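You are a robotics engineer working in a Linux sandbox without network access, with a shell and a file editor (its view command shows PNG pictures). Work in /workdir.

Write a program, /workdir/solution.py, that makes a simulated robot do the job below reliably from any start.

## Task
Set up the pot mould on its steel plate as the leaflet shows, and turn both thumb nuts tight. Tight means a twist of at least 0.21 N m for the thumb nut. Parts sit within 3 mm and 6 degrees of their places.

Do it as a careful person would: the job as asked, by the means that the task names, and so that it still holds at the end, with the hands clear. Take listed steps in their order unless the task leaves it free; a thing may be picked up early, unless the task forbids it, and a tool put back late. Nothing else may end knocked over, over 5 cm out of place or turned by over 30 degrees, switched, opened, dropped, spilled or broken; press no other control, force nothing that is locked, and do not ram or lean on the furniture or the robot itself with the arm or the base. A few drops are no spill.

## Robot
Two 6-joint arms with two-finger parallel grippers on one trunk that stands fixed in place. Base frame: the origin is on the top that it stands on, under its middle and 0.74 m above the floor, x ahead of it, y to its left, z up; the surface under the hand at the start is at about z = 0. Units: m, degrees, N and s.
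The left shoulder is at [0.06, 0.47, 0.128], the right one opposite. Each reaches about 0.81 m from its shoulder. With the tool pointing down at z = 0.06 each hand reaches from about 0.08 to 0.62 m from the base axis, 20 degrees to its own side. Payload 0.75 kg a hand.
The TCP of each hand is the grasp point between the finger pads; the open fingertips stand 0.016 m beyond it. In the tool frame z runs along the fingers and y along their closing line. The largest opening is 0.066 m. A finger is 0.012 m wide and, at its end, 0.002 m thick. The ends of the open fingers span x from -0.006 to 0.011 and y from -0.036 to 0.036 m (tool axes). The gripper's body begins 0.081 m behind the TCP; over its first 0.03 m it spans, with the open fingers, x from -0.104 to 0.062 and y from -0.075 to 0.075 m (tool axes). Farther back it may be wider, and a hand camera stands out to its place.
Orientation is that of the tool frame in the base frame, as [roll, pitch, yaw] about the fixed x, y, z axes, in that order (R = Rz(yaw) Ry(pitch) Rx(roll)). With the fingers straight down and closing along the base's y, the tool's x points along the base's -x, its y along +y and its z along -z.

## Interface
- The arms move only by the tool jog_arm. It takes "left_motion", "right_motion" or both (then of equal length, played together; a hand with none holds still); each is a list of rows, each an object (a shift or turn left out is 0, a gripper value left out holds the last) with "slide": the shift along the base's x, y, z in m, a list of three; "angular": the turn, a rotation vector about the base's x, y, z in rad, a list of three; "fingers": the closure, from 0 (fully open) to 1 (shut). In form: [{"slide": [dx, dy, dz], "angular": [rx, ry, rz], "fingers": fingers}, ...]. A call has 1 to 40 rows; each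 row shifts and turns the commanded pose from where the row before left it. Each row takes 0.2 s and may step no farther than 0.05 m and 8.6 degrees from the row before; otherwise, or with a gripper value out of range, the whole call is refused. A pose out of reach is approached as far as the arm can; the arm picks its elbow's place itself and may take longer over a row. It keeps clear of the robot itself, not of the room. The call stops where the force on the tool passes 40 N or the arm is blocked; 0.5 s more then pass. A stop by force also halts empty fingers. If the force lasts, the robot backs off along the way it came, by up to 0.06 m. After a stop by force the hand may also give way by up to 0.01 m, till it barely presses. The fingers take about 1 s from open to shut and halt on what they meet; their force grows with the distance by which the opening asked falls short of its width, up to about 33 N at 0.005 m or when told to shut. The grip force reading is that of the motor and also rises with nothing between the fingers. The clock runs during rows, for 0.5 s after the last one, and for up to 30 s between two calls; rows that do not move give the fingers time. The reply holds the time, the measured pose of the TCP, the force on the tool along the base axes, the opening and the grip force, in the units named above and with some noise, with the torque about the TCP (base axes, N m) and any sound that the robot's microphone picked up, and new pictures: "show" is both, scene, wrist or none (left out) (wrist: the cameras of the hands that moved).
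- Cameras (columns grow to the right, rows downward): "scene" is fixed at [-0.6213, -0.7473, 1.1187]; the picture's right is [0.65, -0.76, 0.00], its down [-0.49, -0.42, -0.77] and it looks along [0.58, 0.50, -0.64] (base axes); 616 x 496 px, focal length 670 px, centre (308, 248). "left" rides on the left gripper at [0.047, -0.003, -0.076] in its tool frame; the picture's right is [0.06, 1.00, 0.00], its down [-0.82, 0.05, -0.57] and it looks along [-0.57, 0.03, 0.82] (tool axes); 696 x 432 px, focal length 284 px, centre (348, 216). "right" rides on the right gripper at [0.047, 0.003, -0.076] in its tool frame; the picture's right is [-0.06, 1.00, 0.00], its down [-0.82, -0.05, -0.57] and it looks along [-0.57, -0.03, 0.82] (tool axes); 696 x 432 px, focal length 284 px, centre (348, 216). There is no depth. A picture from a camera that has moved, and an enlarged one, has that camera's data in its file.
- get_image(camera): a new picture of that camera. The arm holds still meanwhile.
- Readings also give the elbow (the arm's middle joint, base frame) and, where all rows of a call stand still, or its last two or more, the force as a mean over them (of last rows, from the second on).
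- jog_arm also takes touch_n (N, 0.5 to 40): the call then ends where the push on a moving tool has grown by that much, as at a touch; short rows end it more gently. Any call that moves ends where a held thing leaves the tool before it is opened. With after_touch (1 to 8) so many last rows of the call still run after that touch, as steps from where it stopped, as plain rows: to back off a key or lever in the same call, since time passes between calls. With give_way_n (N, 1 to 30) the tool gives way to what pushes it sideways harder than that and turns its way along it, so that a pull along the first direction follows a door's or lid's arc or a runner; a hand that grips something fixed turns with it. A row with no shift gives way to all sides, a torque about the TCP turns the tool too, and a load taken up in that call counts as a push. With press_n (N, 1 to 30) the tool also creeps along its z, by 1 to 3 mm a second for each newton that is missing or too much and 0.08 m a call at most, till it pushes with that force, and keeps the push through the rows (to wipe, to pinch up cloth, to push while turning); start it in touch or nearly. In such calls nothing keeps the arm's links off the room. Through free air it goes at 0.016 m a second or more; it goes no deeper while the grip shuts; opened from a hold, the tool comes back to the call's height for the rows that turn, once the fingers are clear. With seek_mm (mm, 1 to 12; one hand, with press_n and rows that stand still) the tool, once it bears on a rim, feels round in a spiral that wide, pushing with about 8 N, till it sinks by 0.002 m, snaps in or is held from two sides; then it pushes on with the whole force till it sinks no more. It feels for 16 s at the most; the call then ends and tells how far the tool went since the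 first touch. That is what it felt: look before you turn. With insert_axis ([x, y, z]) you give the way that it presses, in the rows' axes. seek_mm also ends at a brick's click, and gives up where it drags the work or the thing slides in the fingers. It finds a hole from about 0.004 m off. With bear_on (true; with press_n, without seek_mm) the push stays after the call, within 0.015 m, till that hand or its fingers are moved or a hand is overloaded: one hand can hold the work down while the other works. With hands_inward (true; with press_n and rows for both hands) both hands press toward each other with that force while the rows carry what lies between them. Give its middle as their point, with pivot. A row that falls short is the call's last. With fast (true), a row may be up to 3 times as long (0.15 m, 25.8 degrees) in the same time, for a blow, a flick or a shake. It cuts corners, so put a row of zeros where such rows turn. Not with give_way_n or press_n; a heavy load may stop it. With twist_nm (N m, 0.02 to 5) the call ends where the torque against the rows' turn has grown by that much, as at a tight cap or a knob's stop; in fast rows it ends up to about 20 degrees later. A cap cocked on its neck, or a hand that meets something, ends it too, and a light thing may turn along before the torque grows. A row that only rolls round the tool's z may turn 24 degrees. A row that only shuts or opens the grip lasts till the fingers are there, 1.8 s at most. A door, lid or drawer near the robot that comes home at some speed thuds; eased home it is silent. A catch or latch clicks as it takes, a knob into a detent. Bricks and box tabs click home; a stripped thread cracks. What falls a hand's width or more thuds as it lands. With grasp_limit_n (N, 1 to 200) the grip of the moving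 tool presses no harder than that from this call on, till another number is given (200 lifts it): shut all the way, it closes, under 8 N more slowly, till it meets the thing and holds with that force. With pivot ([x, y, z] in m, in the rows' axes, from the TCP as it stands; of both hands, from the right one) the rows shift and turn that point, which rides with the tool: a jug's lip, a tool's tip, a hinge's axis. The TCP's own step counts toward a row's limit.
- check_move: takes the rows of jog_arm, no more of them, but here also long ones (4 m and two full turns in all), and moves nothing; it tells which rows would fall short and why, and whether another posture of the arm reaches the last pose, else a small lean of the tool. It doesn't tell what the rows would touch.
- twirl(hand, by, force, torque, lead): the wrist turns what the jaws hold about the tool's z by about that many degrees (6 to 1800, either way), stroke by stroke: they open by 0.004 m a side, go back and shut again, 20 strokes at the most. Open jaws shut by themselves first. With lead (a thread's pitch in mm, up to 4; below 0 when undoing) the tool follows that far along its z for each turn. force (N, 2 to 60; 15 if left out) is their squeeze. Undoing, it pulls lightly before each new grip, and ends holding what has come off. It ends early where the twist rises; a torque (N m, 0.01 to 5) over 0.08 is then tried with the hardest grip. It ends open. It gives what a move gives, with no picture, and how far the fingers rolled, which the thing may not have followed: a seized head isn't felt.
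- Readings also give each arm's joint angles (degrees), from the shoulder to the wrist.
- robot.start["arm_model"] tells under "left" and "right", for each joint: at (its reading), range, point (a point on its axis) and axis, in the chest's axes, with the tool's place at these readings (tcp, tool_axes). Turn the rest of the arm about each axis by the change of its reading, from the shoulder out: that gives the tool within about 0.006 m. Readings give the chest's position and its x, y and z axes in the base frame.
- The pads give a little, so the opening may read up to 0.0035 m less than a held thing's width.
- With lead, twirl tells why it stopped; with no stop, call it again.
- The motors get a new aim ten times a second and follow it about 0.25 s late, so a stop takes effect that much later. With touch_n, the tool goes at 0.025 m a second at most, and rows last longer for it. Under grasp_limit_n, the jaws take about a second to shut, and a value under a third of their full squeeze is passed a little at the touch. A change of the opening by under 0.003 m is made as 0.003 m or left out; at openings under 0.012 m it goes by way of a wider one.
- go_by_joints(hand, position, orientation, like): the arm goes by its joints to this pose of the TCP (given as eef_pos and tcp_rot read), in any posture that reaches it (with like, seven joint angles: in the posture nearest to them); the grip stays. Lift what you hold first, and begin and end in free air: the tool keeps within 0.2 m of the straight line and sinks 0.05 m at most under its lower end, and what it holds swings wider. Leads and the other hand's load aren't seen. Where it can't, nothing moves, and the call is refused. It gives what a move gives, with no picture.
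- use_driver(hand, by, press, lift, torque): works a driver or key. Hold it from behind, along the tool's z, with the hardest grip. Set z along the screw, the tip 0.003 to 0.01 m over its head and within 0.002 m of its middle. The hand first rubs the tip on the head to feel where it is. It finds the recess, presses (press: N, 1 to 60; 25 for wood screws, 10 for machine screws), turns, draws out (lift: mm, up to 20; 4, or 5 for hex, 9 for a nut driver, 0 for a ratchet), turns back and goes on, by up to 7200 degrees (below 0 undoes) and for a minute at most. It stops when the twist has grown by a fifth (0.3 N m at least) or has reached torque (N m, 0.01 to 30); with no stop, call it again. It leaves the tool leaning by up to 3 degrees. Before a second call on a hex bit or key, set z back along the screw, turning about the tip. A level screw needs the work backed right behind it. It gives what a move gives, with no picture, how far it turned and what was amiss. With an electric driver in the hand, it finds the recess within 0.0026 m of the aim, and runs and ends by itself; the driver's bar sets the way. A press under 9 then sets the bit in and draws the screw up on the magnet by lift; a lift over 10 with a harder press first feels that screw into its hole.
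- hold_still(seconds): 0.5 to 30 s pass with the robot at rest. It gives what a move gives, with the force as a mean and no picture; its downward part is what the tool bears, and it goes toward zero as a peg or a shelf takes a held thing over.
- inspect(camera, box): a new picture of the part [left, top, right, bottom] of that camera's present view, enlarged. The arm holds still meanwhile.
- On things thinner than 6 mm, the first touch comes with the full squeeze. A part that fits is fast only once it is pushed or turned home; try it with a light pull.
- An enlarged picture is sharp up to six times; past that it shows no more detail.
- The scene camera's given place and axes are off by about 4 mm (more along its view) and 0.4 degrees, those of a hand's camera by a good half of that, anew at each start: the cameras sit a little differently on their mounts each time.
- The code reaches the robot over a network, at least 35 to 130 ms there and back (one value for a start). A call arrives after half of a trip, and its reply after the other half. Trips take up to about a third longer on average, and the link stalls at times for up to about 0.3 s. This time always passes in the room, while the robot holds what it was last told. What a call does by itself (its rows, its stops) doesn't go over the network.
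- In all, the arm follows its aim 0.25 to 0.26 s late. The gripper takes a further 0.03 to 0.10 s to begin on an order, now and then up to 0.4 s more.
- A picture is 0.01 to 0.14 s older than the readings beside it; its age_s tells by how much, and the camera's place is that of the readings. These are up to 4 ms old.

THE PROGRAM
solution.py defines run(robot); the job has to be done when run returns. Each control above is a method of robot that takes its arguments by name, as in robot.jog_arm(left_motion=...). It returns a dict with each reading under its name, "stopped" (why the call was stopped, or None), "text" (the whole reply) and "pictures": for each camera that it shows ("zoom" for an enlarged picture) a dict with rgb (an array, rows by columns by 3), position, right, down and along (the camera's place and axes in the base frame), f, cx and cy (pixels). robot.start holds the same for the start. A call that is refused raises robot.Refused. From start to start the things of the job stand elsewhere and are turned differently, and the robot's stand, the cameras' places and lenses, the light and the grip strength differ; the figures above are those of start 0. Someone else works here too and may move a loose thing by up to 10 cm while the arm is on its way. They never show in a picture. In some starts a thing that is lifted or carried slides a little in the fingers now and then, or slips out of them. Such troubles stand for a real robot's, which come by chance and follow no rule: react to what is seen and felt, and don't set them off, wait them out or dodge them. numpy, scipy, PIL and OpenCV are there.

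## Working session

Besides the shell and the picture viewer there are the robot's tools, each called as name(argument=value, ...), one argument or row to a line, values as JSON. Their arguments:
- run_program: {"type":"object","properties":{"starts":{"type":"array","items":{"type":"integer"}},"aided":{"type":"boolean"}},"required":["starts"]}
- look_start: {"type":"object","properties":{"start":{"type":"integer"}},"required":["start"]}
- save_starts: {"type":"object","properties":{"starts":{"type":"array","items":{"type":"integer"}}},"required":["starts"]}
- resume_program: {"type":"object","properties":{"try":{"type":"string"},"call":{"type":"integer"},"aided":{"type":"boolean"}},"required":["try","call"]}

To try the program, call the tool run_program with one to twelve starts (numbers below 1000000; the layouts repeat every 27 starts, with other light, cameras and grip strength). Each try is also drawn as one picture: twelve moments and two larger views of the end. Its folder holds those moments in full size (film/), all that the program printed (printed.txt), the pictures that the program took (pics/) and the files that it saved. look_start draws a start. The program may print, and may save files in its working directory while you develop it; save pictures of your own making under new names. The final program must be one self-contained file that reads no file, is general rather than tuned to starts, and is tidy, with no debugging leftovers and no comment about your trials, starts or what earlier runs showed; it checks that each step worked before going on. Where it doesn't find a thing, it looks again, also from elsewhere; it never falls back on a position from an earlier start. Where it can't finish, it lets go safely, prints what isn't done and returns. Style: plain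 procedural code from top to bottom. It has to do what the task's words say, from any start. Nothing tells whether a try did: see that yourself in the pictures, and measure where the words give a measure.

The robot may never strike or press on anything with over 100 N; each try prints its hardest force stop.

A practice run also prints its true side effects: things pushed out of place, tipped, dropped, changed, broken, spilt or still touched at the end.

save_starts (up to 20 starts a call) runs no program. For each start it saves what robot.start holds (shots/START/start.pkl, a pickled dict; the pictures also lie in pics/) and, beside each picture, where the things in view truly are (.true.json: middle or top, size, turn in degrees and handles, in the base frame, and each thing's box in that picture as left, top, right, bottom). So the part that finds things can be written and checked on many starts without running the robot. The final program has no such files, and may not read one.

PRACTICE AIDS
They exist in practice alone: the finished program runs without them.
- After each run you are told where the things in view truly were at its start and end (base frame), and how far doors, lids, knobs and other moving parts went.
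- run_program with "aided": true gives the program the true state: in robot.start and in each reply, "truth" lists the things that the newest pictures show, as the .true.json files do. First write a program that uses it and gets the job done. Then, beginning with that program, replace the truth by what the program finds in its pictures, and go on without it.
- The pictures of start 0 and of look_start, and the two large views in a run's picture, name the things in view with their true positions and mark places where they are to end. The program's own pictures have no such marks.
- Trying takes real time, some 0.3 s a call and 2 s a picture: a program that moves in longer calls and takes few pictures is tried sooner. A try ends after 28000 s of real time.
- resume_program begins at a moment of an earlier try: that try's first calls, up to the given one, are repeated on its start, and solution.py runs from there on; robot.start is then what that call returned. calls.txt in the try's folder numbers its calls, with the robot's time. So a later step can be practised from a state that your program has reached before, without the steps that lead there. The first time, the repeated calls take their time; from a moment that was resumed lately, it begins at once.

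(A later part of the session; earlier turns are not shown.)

```bash
cd /workdir; cat src/head.py src/arm.py src/room.py; cat t10.py; cat src/dev.py
```

```text
import itertools

import cv2
import numpy as np
from scipy.linalg import block_diag
from scipy.optimize import least_squares
from scipy.spatial import ConvexHull
from scipy.spatial.transform import Rotation

MM = 0.001

# ---------------------------------------------------------------- the arms' state and plain moves
# An arm's "q" are its true joints: those that it reads plus the errors found by sight. Its "trim"
# is what the last look showed the hand to be off from there.

FRICTION = np.radians([0.1, 0.73, 0.35, 0.03, 0.05, 0.1])
USUAL_SAG = np.radians([0, -0.7, 0, 0, -0.8, 0])
FULL_OPENING, SIDE_WALL = 0.066, 0.6
ARMS, THINGS, CELL = {}, [], {}


class Failed(Exception):
    """A step didn't work."""


def read_pose(reply, side):
    angles = Rotation.from_euler("xyz", reply[side + "_tcp_rot"], degrees=True)
    return pose(reply[side + "_eef_pos"], angles.as_matrix())


def new_arm(side, start):
    hand, read = node(pose(), HAND_SHAPE), read_pose(start, side)
    mount = inv(read) @ camera_pose(start["pictures"][side])
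    joints = joints_for(side, read)
    arm = {"side": side, "hand": hand, "given mount": mount, "camera": node(mount, None, hand),
           "fingers": {s: node(pose(), FINGERS[s], hand) for s in FINGERS}, "held": None,
           "opening": FULL_OPENING, "errors": np.zeros(12), "trim": pose(),
           "read": joints, "command": joints, "aim": joints, "way": np.ones(6), "bias": np.zeros(6), "trail": []}
    update_arm(arm, read)
    return arm


def other_arm(arm):
    return ARMS["right" if arm["side"] == "left" else "left"]


def true_pose(side, read, errors):
    return tool_pose(side, read + errors[:6]) @ nudged(pose(), errors[6:])


def update_arm(arm, read=None):
    joints = None if read is None else joints_for(arm["side"], read)
    if joints is not None:
        arm["read"] = joints
    arm["q"] = arm["read"] + arm["errors"][:6]
    arm["hand"]["T"] = arm["trim"] @ true_pose(arm["side"], arm["read"], arm["errors"])
    for s, finger in arm["fingers"].items():
        finger["T"] = pose((0, s * arm["opening"] / 2, 0))


def keep_trim(arm):
    """Go on from the pose at which the hand was just seen."""
    arm["trim"] = arm["hand"]["T"] @ inv(true_pose(arm["side"], arm["read"], arm["errors"]))


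def joints_to(arm, T):
    """The true joints that bring the hand to this pose."""
    q = joints_for(arm["side"], inv(arm["trim"]) @ T @ inv(nudged(pose(), arm["errors"][6:])))
    if q is None:
        raise Failed("a pose is out of reach")
    return q


def take_reply(reply):
    for side, arm in ARMS.items():
        arm["opening"] = reply[side + "_gripper_width"]
        update_arm(arm, read_pose(reply, side))
        arm["twist"] = read_pose(reply, side)[:3, 2] @ reply[side + "_torque"]
    CELL["time"] = reply["time_s"]  #DEV
    CELL["reply"] = reply  #DEV


def forget(thing):
    """Give up the thing's pose, and note where it was last."""
    thing.update(last=world(thing) if known(thing) else thing["last"], T=None, parent=None, doubted=False, tight=False)


def check_hold(arm):
    part = arm["held"]
    if part and arm["opening"] < 0.003:
        log("DROP", part["kind"], world(part)[:3, 3].round(3))  #DEV
        arm["held"], part["fell"] = None, True
        forget(part)
        raise Failed(f"the {part['kind']} has slipped out of the fingers")


def rows_between(side, a, b, stride):
    count = 1
    while True:
        poses = [tool_pose(side, a + (b - a) * k / count) for k in range(count + 1)]
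        steps = np.array([gap(A, B) for A, B in zip(poses, poses[1:])])
        excess = max(np.linalg.norm(steps[:, :3], axis=1).max() / stride,
                     np.linalg.norm(steps[:, 3:], axis=1).max() / min(0.14, 0.03 + 5 * stride))
        if excess <= 1:
            return [{"slide": step[:3].tolist(), "angular": step[3:].tolist()} for step in steps]
        count = max(count + 1, int(count * excess))


def start_afresh():
    """Go on from where the arms are, after a halt that may have pushed either off its command."""
    for arm in ARMS.values():
        arm.update(aim=arm["read"], command=arm["read"], bias=USUAL_SAG)


def move(arm, waypoints, stride=0.03, learn=1.0, opening=None, turning=True, **stops):
    """Lead the arm through these joints, making up for friction and sag. Tells whether it went all the way, freely.

    learn is the part of the remaining error that later moves take for sag. Without turning, friction
    is made up for as in the last move, so that the joints only ease off."""
    side, rows, free = arm["side"], [], True
    for q in waypoints:
        aim = q - arm["errors"][:6]
        arm["way"] = np.where((abs(aim - arm["aim"]) > 4e-4) & turning, np.sign(aim - arm["aim"]), arm["way"])
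        command = aim + arm["bias"] + FRICTION * arm["way"]
        rows += rows_between(side, arm["command"], command, stride)
        arm["aim"], arm["command"] = aim, command
    if opening is not None:
        rows[0]["fingers"] = float(np.clip(1 - opening / FULL_OPENING, 0, 1))
    rows.append({})
    for first in range(0, len(rows), 40):
        reply = CELL["robot"].jog_arm(**{side + "_motion": rows[first:first + 40]}, **stops)
        take_reply(reply)
        log_move(arm, rows, reply)  #DEV
        free = free and "leant on" not in reply["text"]
        if "left upper arm leant on" in reply["text"]:
            CELL["side limit"] = max(CELL["side limit"] - 0.008, SIDE_WALL - 0.05)
        if reply["stopped"] or "out of reach" in reply["text"]:
            arm["aim"] = arm["command"] = arm["read"]
            if not stops:
                start_afresh()
            if arm["held"]:
                set_fingers(arm, 0)
            return False
    check_hold(arm)
    learn_sag(arm, learn * free)
    return free


def learn_sag(arm, share):
    arm["bias"] = arm["bias"] + share * np.clip(arm["aim"] - arm["read"], -0.04, 0.04)


def aimed_pose(arm):
    return arm["trim"] @ true_pose(arm["side"], arm["aim"], arm["errors"])


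def slide(arm, goal, stride=0.01, learn=0.0):
    """Move the hand in a straight line."""
    start = aimed_pose(arm)
    d = gap(start, goal)
    count = int(max(np.linalg.norm(d[:3]), 0.15 * np.linalg.norm(d[3:])) / stride) + 1
    shares = np.r_[0.25, 1:count + 1] / count
    return move(arm, [joints_to(arm, nudged(start, d * share)) for share in shares], 2 * stride, learn)


def gauge(place, along, across):
    """The matrix that gives a sideways miss in units of what is allowed (mm) along and across the place."""
    return spin("z", -yaw_of(place))[:2, :2] / MM / [[along], [across]]


def sideways_miss(arm, goal, points, allowed):
    """How far these points of the tool frame lie beside their places at the goal, by this gauge."""
    return np.linalg.norm((carry(arm["hand"]["T"], points) - carry(goal, points))[:, :2] @ allowed.T, axis=1).max()


def settle(arm, goal, points, allowed):
    """Come down on the goal with every joint sliding, again and again, till the points are over their places.

    Tells whether the arm could move freely."""
    q, above = joints_to(arm, goal), joints_to(arm, lifted(goal, 0.01))
    run_up = above - np.where(q >= above - 4e-4, 1, -1) * np.radians(0.55)
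    for attempt in range(10):
        if attempt:
            learn_sag(arm, max(1 / attempt, 0.3))
        if not move(arm, [run_up, run_up, above, above, (above + q) / 2, q], 0.008, 0.0):
            return False
        miss = max(sideways_miss(arm, goal, points, allowed), abs(gap(arm["hand"]["T"], goal)[2]) / 0.0025)
        log("   settle", fmt(gap(goal, arm["hand"]["T"])), f"miss {miss:.2f}")  #DEV
        if miss < 1 + 0.1 * attempt:
            break
    return True


def dip(arm, goal):
    """Go on to the goal in a straight line, so briskly that the joints don't stick."""
    start = aimed_pose(arm)
    d = gap(start, goal)
    count = max(round(np.linalg.norm(d[:3]) / 0.0048), 1)
    return move(arm, [joints_to(arm, nudged(start, d * k / count)) for k in range(1, count + 1)], 0.01, 0.0)


def ease_off(arm):
    """Stop pushing on what the hand bears against."""
    move(arm, [joints_to(arm, lifted(arm["hand"]["T"], -0.002))], learn=0.0, turning=False)


def set_fingers(arm, opening):
    row = {"fingers": float(np.clip(1 - opening / FULL_OPENING, 0, 1))}
    take_reply(CELL["robot"].jog_arm(**{arm["side"] + "_motion": [row, {}, {}]}))
    log_move(arm, [row], CELL["reply"])  #DEV
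    check_hold(arm)
# ---------------------------------------------------------------- keeping clear
# The moving arm is covered by balls (x, y, z, radius), which are tried against the shapes.

LOWEST_JOINTS = np.radians([-165, -90, 42, -115, 14, -166])
HIGHEST_JOINTS = np.radians([165, 63, 160, 115, 119, 166])
LEVERS = np.array([0.55, 0.55, 0.45, 0.22, 0.28, 0.13])
TRAVEL_ROOM, SAG_ROOM = 0.016, 0.018


def balls(xs, ys, zs, radius):
    return np.array([(x, y, z, radius) for x in xs for y in ys for z in zs], float) * MM


UPPER_ARM_BALLS = np.r_[balls([0], [-30, 30], [160, 205, 250, 297], 27), balls([58], [-30, 30], [297], 27)]
FOREARM_BALLS = balls([0], [0], [50, 100, 150, 200, 250, 300], 50)
HAND_BALLS = np.r_[balls([-20, 20], [-58, -20, 20, 58], [-97, -120], 21), balls([0], [0], [-160], 48),
                   balls([-58, -84], [-7, 7], [-99, -127], 25), balls([47], [0], [-90], 21)]
FINGER_BALLS = MM * np.array([(x, y, 15 - d, 1) for d in (0, 7, 14, 22, 31, 42, 56, 75)
                              for x in np.linspace(max(min(-5, -0.39 * d), -30), min(10 + 0.26 * d, 32), 3)
                              for y in (1, min(1 + 0.38 * d, 27))])


def moved_balls(T, some):
    return np.c_[carry(T, some[:, :3]), some[:, 3]]


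def gripper_balls(opening):
    finger = FINGER_BALLS + (0, opening / 2, 0, 0)
    return np.r_[HAND_BALLS, finger, finger * (1, -1, 1, 1)]


def load_balls(shape, in_hand):
    points = np.r_[shape["corners"][::2], shape["points"][::8]]
    return moved_balls(in_hand, np.c_[points, np.zeros(len(points))])


def arm_bodies(arm, q=None):
    """The arm's shapes with its load, as it stands or at these joints."""
    frames = joint_frames(arm["side"], arm["q"] if q is None else q)
    bodies = [arm["hand"], *arm["fingers"].values()] + ([arm["held"]] if arm["held"] else [])
    if q is not None:
        bodies = [node(frames[6] @ inv(arm["hand"]["T"]) @ world(body), body["shape"]) for body in bodies]
    return bodies + [node(frames[1], UPPER_ARM_SHAPE), node(frames[2], FOREARM_SHAPE)]


def standing(*but):
    """The fixtures and all known things that no hand holds."""
    left_out = [arm["held"] for arm in ARMS.values()] + list(but)
    return [CELL["fixtures"]] + [t for t in THINGS if known(t) and not any(t is u for u in left_out)]


def room_between(some, bodies):
    """The least distance of the balls from the bodies, up to 5 cm."""
    least = 0.05
    for body in bodies:
        shape = body["shape"]
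        p = carry(inv(world(body)), some[:, :3])
        near = np.linalg.norm(p - shape["middle"], axis=1) - some[:, 3] < shape["radius"] + least
        if near.any():
            depth = p[near] @ shape["planes"][:, :3].T + shape["planes"][:, 3]
            least = min(least, (np.maximum.reduceat(depth, shape["firsts"], 1).min(1) - some[near, 3]).min())
    return least


def rooms_at(side, q, tool_balls, bodies, spare=0.0):
    """How far the arm keeps from the bodies (less the spare), the table, the room's walls, its waist's axis and itself."""
    frames = joint_frames(side, q)
    upper, tool = moved_balls(frames[1], UPPER_ARM_BALLS), moved_balls(frames[6], tool_balls)
    some = np.r_[upper, moved_balls(frames[2], FOREARM_BALLS), tool]
    table = (some[:, 2] - some[:, 3])[len(upper):] - CELL["floor"]
    walls = np.minimum(CELL["side limit"] - some[:, 1], CELL["back limit"] - some[:, 0]) - some[:, 3]
    wrist_ahead = (frames[3][:2, 3] - SHOULDER[side][:2]) @ frames[0][:2, 0]
    itself = min(room_between(tool, [node(frames[1], UPPER_ARM_SHAPE)]), room_between(tool[tool[:, 3] > 0], [GUARD]))
    return np.array([room_between(some, bodies) - spare, 3 * table.min(), walls.min() + TRAVEL_ROOM, wrist_ahead - 0.075, itself])


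def room_at(side, q, tool_balls, bodies, spare=0.0):
    return rooms_at(side, q, tool_balls, bodies, spare).min()


def reachable(side, T):
    """The joints for this tool pose if they are well within their ranges, else None."""
    q = joints_for(side, T)
    return q if q is not None and (q > LOWEST_JOINTS).all() and (q < HIGHEST_JOINTS).all() else None


def carried_balls(arm):
    held = arm["held"]
    some = gripper_balls(arm["opening"])
    return some if held is None else np.r_[some, load_balls(held["shape"], held["T"])]


def route(arm, goal, spare):
    """Joints to pass through on a clear way to the goal, with this much further room from all things, or None."""
    side, start, some = arm["side"], arm["q"], carried_balls(arm)
    bodies = standing() + arm_bodies(other_arm(arm))
    at_start, at_goal = (rooms_at(side, q, some, bodies) - 0.003 for q in (start, goal))

    def length(*stops):
        return np.linalg.norm(np.diff(stops, axis=0) * LEVERS, axis=1).sum()

    def clear(q):
        near_ends = np.minimum(at_start + 0.15 * length(q, start), at_goal + 0.15 * length(q, goal))
        return (rooms_at(side, q, some, bodies) >= np.minimum(near_ends, TRAVEL_ROOM + np.array([spare, 0, 0, 0, 0]))).all()

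    def open_between(a, b):
        shares = np.linspace(0, 1, int(length(a, b) / 0.014) + 2)
        return all(clear(a + (b - a) * share) for k in range(4) for share in shares[(2 + k) % 4::4])

    if at_goal.min() < -0.003:
        return None
    if open_between(start, goal):
        return [goal]
    random = np.random.default_rng(0)
    vias = start + random.uniform(-0.1, 1.1, (260, 1)) * (goal - start)
    vias += random.normal(size=(260, 6)) * random.uniform(0.1, 0.7, (260, 1)) + (0, -0.1, -0.15, 0, 0, 0)
    from_start, to_goal = [], []
    for via in sorted([*np.clip(vias, LOWEST_JOINTS, HIGHEST_JOINTS), *arm["trail"]], key=lambda q: length(start, q, goal)):
        if not clear(via):
            continue
        leaves, arrives = open_between(start, via), open_between(via, goal)
        if leaves and arrives:
            return [via, goal]
        from_start += [via] * leaves
        to_goal += [via] * arrives
    pairs = sorted(((a, b) for a in from_start for b in to_goal), key=lambda pair: length(start, *pair, goal))
    return next(([a, b, goal] for a, b in pairs[:150] if open_between(a, b)), None)


def eased(a, b):
    return [a + (b - a) * t * t * (3 - 2 * t) for t in np.linspace(0, 1, 8)[1:]]


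def travel(arm, goal, opening=None):
    """Go to these joints by a clear way. Tells whether the arm got there."""
    arm["trim"] = pose()
    update_arm(arm)
    for stride in (0.03, 0.01, 0.01):
        stops = route(arm, goal, SAG_ROOM) or route(arm, goal, 0.0)
        if stops is None:
            log("  no route", arm["side"], np.degrees(arm["q"]).round(), np.degrees(goal).round())  #DEV
            return False
        log("   route", arm["side"], [np.degrees(q).round() for q in [arm["q"]] + stops]) if len(stops) > 1 else None  #DEV
        stops.insert(0, arm["q"])
        arm["trail"] = arm["trail"][-6:] + stops[:-1]
        if move(arm, [q for a, b in zip(stops, stops[1:]) for q in eased(a, b)], stride, opening=opening):
            return True
    return False


def raised(arm, inward, shoulder=-18, elbow=85, bend=105, roll=0):
    """The joints of a posture high over the table, swung inward by this many degrees."""
    return np.radians([-inward if arm["side"] == "left" else inward, shoulder, elbow, 0, bend, roll])


def make_way(arm, bodies):
    """Take the arm to a resting posture clear of these bodies."""
    postures = (raised(arm, *angles) for angles in itertools.product((15, 0, 35, -20), (-18, -5, -35), (85, 65, 105), (105, 70)))
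    clear = [q for q in postures if room_at(arm["side"], q, carried_balls(arm), standing() + bodies, 0.025) >= TRAVEL_ROOM]
    if not any(travel(arm, q) for q in clear[:3] + clear[3::7]):
        raise Failed(f"the {arm['side']} arm finds no clear way")


def reach(arm, goal, opening=None):
    """Go to these joints, if need be after the other arm has made way."""
    if not travel(arm, goal, opening):
        make_way(other_arm(arm), [body for q in np.linspace(arm["q"], goal, 4) for body in arm_bodies(arm, q)])
        if not travel(arm, goal, opening):
            raise Failed(f"the {arm['side']} arm finds no clear way")
exec(open('t26.py').read())
import json,time
KIND={'mould plate':'plate','mould core':'core','clamp bar':'bar','drain pin':'pin','thumb nut':'nut','pin holder':'holder'}
class Rb: pass
def setup(s):
    r=Rb(); r.start=pickle.load(open(f'shots/{s}/start.pkl','rb')); begin(r); CELL['floor']=0
    for t in json.load(open(f'shots/{s}/pics/000_scene.true.json'))['things']:
        k=KIND.get(t['name'],t['name']); T=flat(*t['centre'][:2],t['yaw'])
        if k=='long wall': T=T@pose((0,.002,0))
        [x for x in THINGS if x['kind']==k and x['T'] is None][0]['T']=T
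        if k=='leaflet': CELL['back limit']=t['centre'][0]+.0965
def brief(t,p):
    g=carry(p['T'],PAD)*1e3
    return f"{t['kind'][:3]}{'' if p['seated'] else '~'}:{p['side'][0]}{180-lean_of(p['T']):.0f}/{p['cost']:.1f}"+(f"@{abs(g[0]):.0f}" if abs(g[0])>20 else '')+(f"z{g[2]:.0f}w{p['width']*1e3:.0f}" if t['kind']=='collar' else '')
def simulate(upto=None):
    out=[]
    for k in ORDER:
        if k==upto: break
        while (todo:=[t for t in THINGS if t['kind']==k and t['parent'] is None and t['T'] is not None]):
            P=[(plan_move(t,seats_for(k)),i) for i,t in enumerate(todo)]; P=[p for p in P if p[0]]
            if not P or len(out)>22: return out+[k+':NONE']
            p,i=min(P,key=lambda x:x[0]['cost']); t=todo[i]; out.append(brief(t,p)); t['T']=p['end']
            if p['seated']:
                assert take_seat(t)
                if k=='nut': out.append('T%s%d:%d'%((lambda a:(a[0][0],a[1],a[3]-a[2]))(plan_strokes(t))))
    return out
if __name__=='__main__' and len(sys.argv)>1:
  for s in map(int,sys.argv[1:]):
    setup(s); t0=time.time(); out=simulate()
    print(s,f'{time.time()-t0:.0f}s',' '.join(out),flush=True)
import pickle, time
LOG=open('log.txt','w'); KEPT=[0]
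def log(*a): print(f"[{CELL.get('time',0):.0f}]",*a,file=LOG,flush=True)
def fmt(d): return ' '.join(f'{x:5.1f}' for x in d[:3]*1e3)+' /'+' '.join(f'{x:5.1f}' for x in np.degrees(d[3:]))
def log_move(arm,rows,reply):
    odd=[l for l in reply['text'].split('\n') if not l.startswith(('left_','right_','time_s','chest','stops so far','hardest press','head pan')) and 'joints allow' not in l]
    if odd: log('  !!',arm['side'],len(rows),odd,reply[arm['side']+'_joint angles'])
def keep(view,targets,tag):
    im=np.clip(view['rgb'],0,255).astype(np.uint8).copy(); bodies=all_bodies(); cols=((0,255,0),(255,0,255),(0,255,255),(255,255,0))
    for k,t in enumerate(targets):
        pts,tan=outline(view,t,bodies)
        if len(pts):
            for a in np.round(project(view,carry(world(t),pts))[0]).astype(int): im[a[1],a[0]]=cols[min(k,1)]
    KEPT[0]+=1; cv2.imwrite(f'k{KEPT[0]:03d}_{tag}.png',im[...,::-1]); LOG.write(f'k{KEPT[0]} ')
def spy(part,always=False):
    if part is None or 'truth' not in CELL['robot'].start or not(always or part['kind'] in SPY): return ''
    T=CELL['robot'].get_image(camera='scene')['truth']; m=middle_of(part)
    if not T: return 'TRUE ?'
    t=min(T,key=lambda t:np.linalg.norm(np.array(t['centre'])-m)+(0 if part['kind'].split()[0] in t['name'] else 1))
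    return f"TRUE {t['name']} {t['centre']} yaw {t['yaw']} tilt {t['tilt']} {t['foot_top_z']}"
SPY=()

class Counting:
    def __init__(s,r,n=0): s.r=r; s.n=n; s.start=r.start; s.Refused=r.Refused
    def __getattr__(s,name):
        def call(**k):
            s.n+=1; return getattr(s.r,name)(**k)
        return call
def checkpoint():
    n=CELL['robot'].n; log('CK',n)
    cell={k:v for k,v in CELL.items() if k not in('robot','reply')}
    cell['lenses']={k:{a:b for a,b in v.items() if not isinstance(a,tuple) and a not in('rgb','tone')} for k,v in CELL['lenses'].items()}
    for x in THINGS: x.pop('ways',None)
    pickle.dump((ARMS,THINGS,cell),open(f'ck{n}.pkl','wb'))
_run=run
RESUME=None
def run(robot):
    t0=time.time()
    try:
        if RESUME is None: _run(Counting(robot))
        else:
            a,t,c=pickle.load(open(f'/workdir/{RESUME[0]}/ck{RESUME[1]}.pkl','rb'))
            ARMS.update(a); THINGS[:]=t; CELL.update(c); CELL['robot']=Counting(robot,RESUME[1])
            for x in THINGS:
                x['shape']=SHAPES[x['kind']]
                for k,v in (('fell',False),('doubted',False),('tight',False),('failures',[]),('last',None)): x.setdefault(k,v)
            for a in ARMS.values(): a.setdefault('trail',[])
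            CELL.setdefault('side limit',0.58); CELL.setdefault('plate axis',np.array([1,0,0]))
            try: assemble()
            except Failed as e: print('Not done:',e); log('FAILED',e)
    finally:
        log('END real',round(time.time()-t0),'cpu',round(time.process_time()))
def dump(part,wide,close):
    strip=lambda vs:[{k:v for k,v in w.items() if k in('rgb','camera','f','centre','size','robot')} for w in vs]
    pickle.dump((THINGS,[t is part for t in THINGS].index(True),strip(wide),strip(close),CELL['back limit']),open(f'close{CELL["robot"].n}.pkl','wb'))
```

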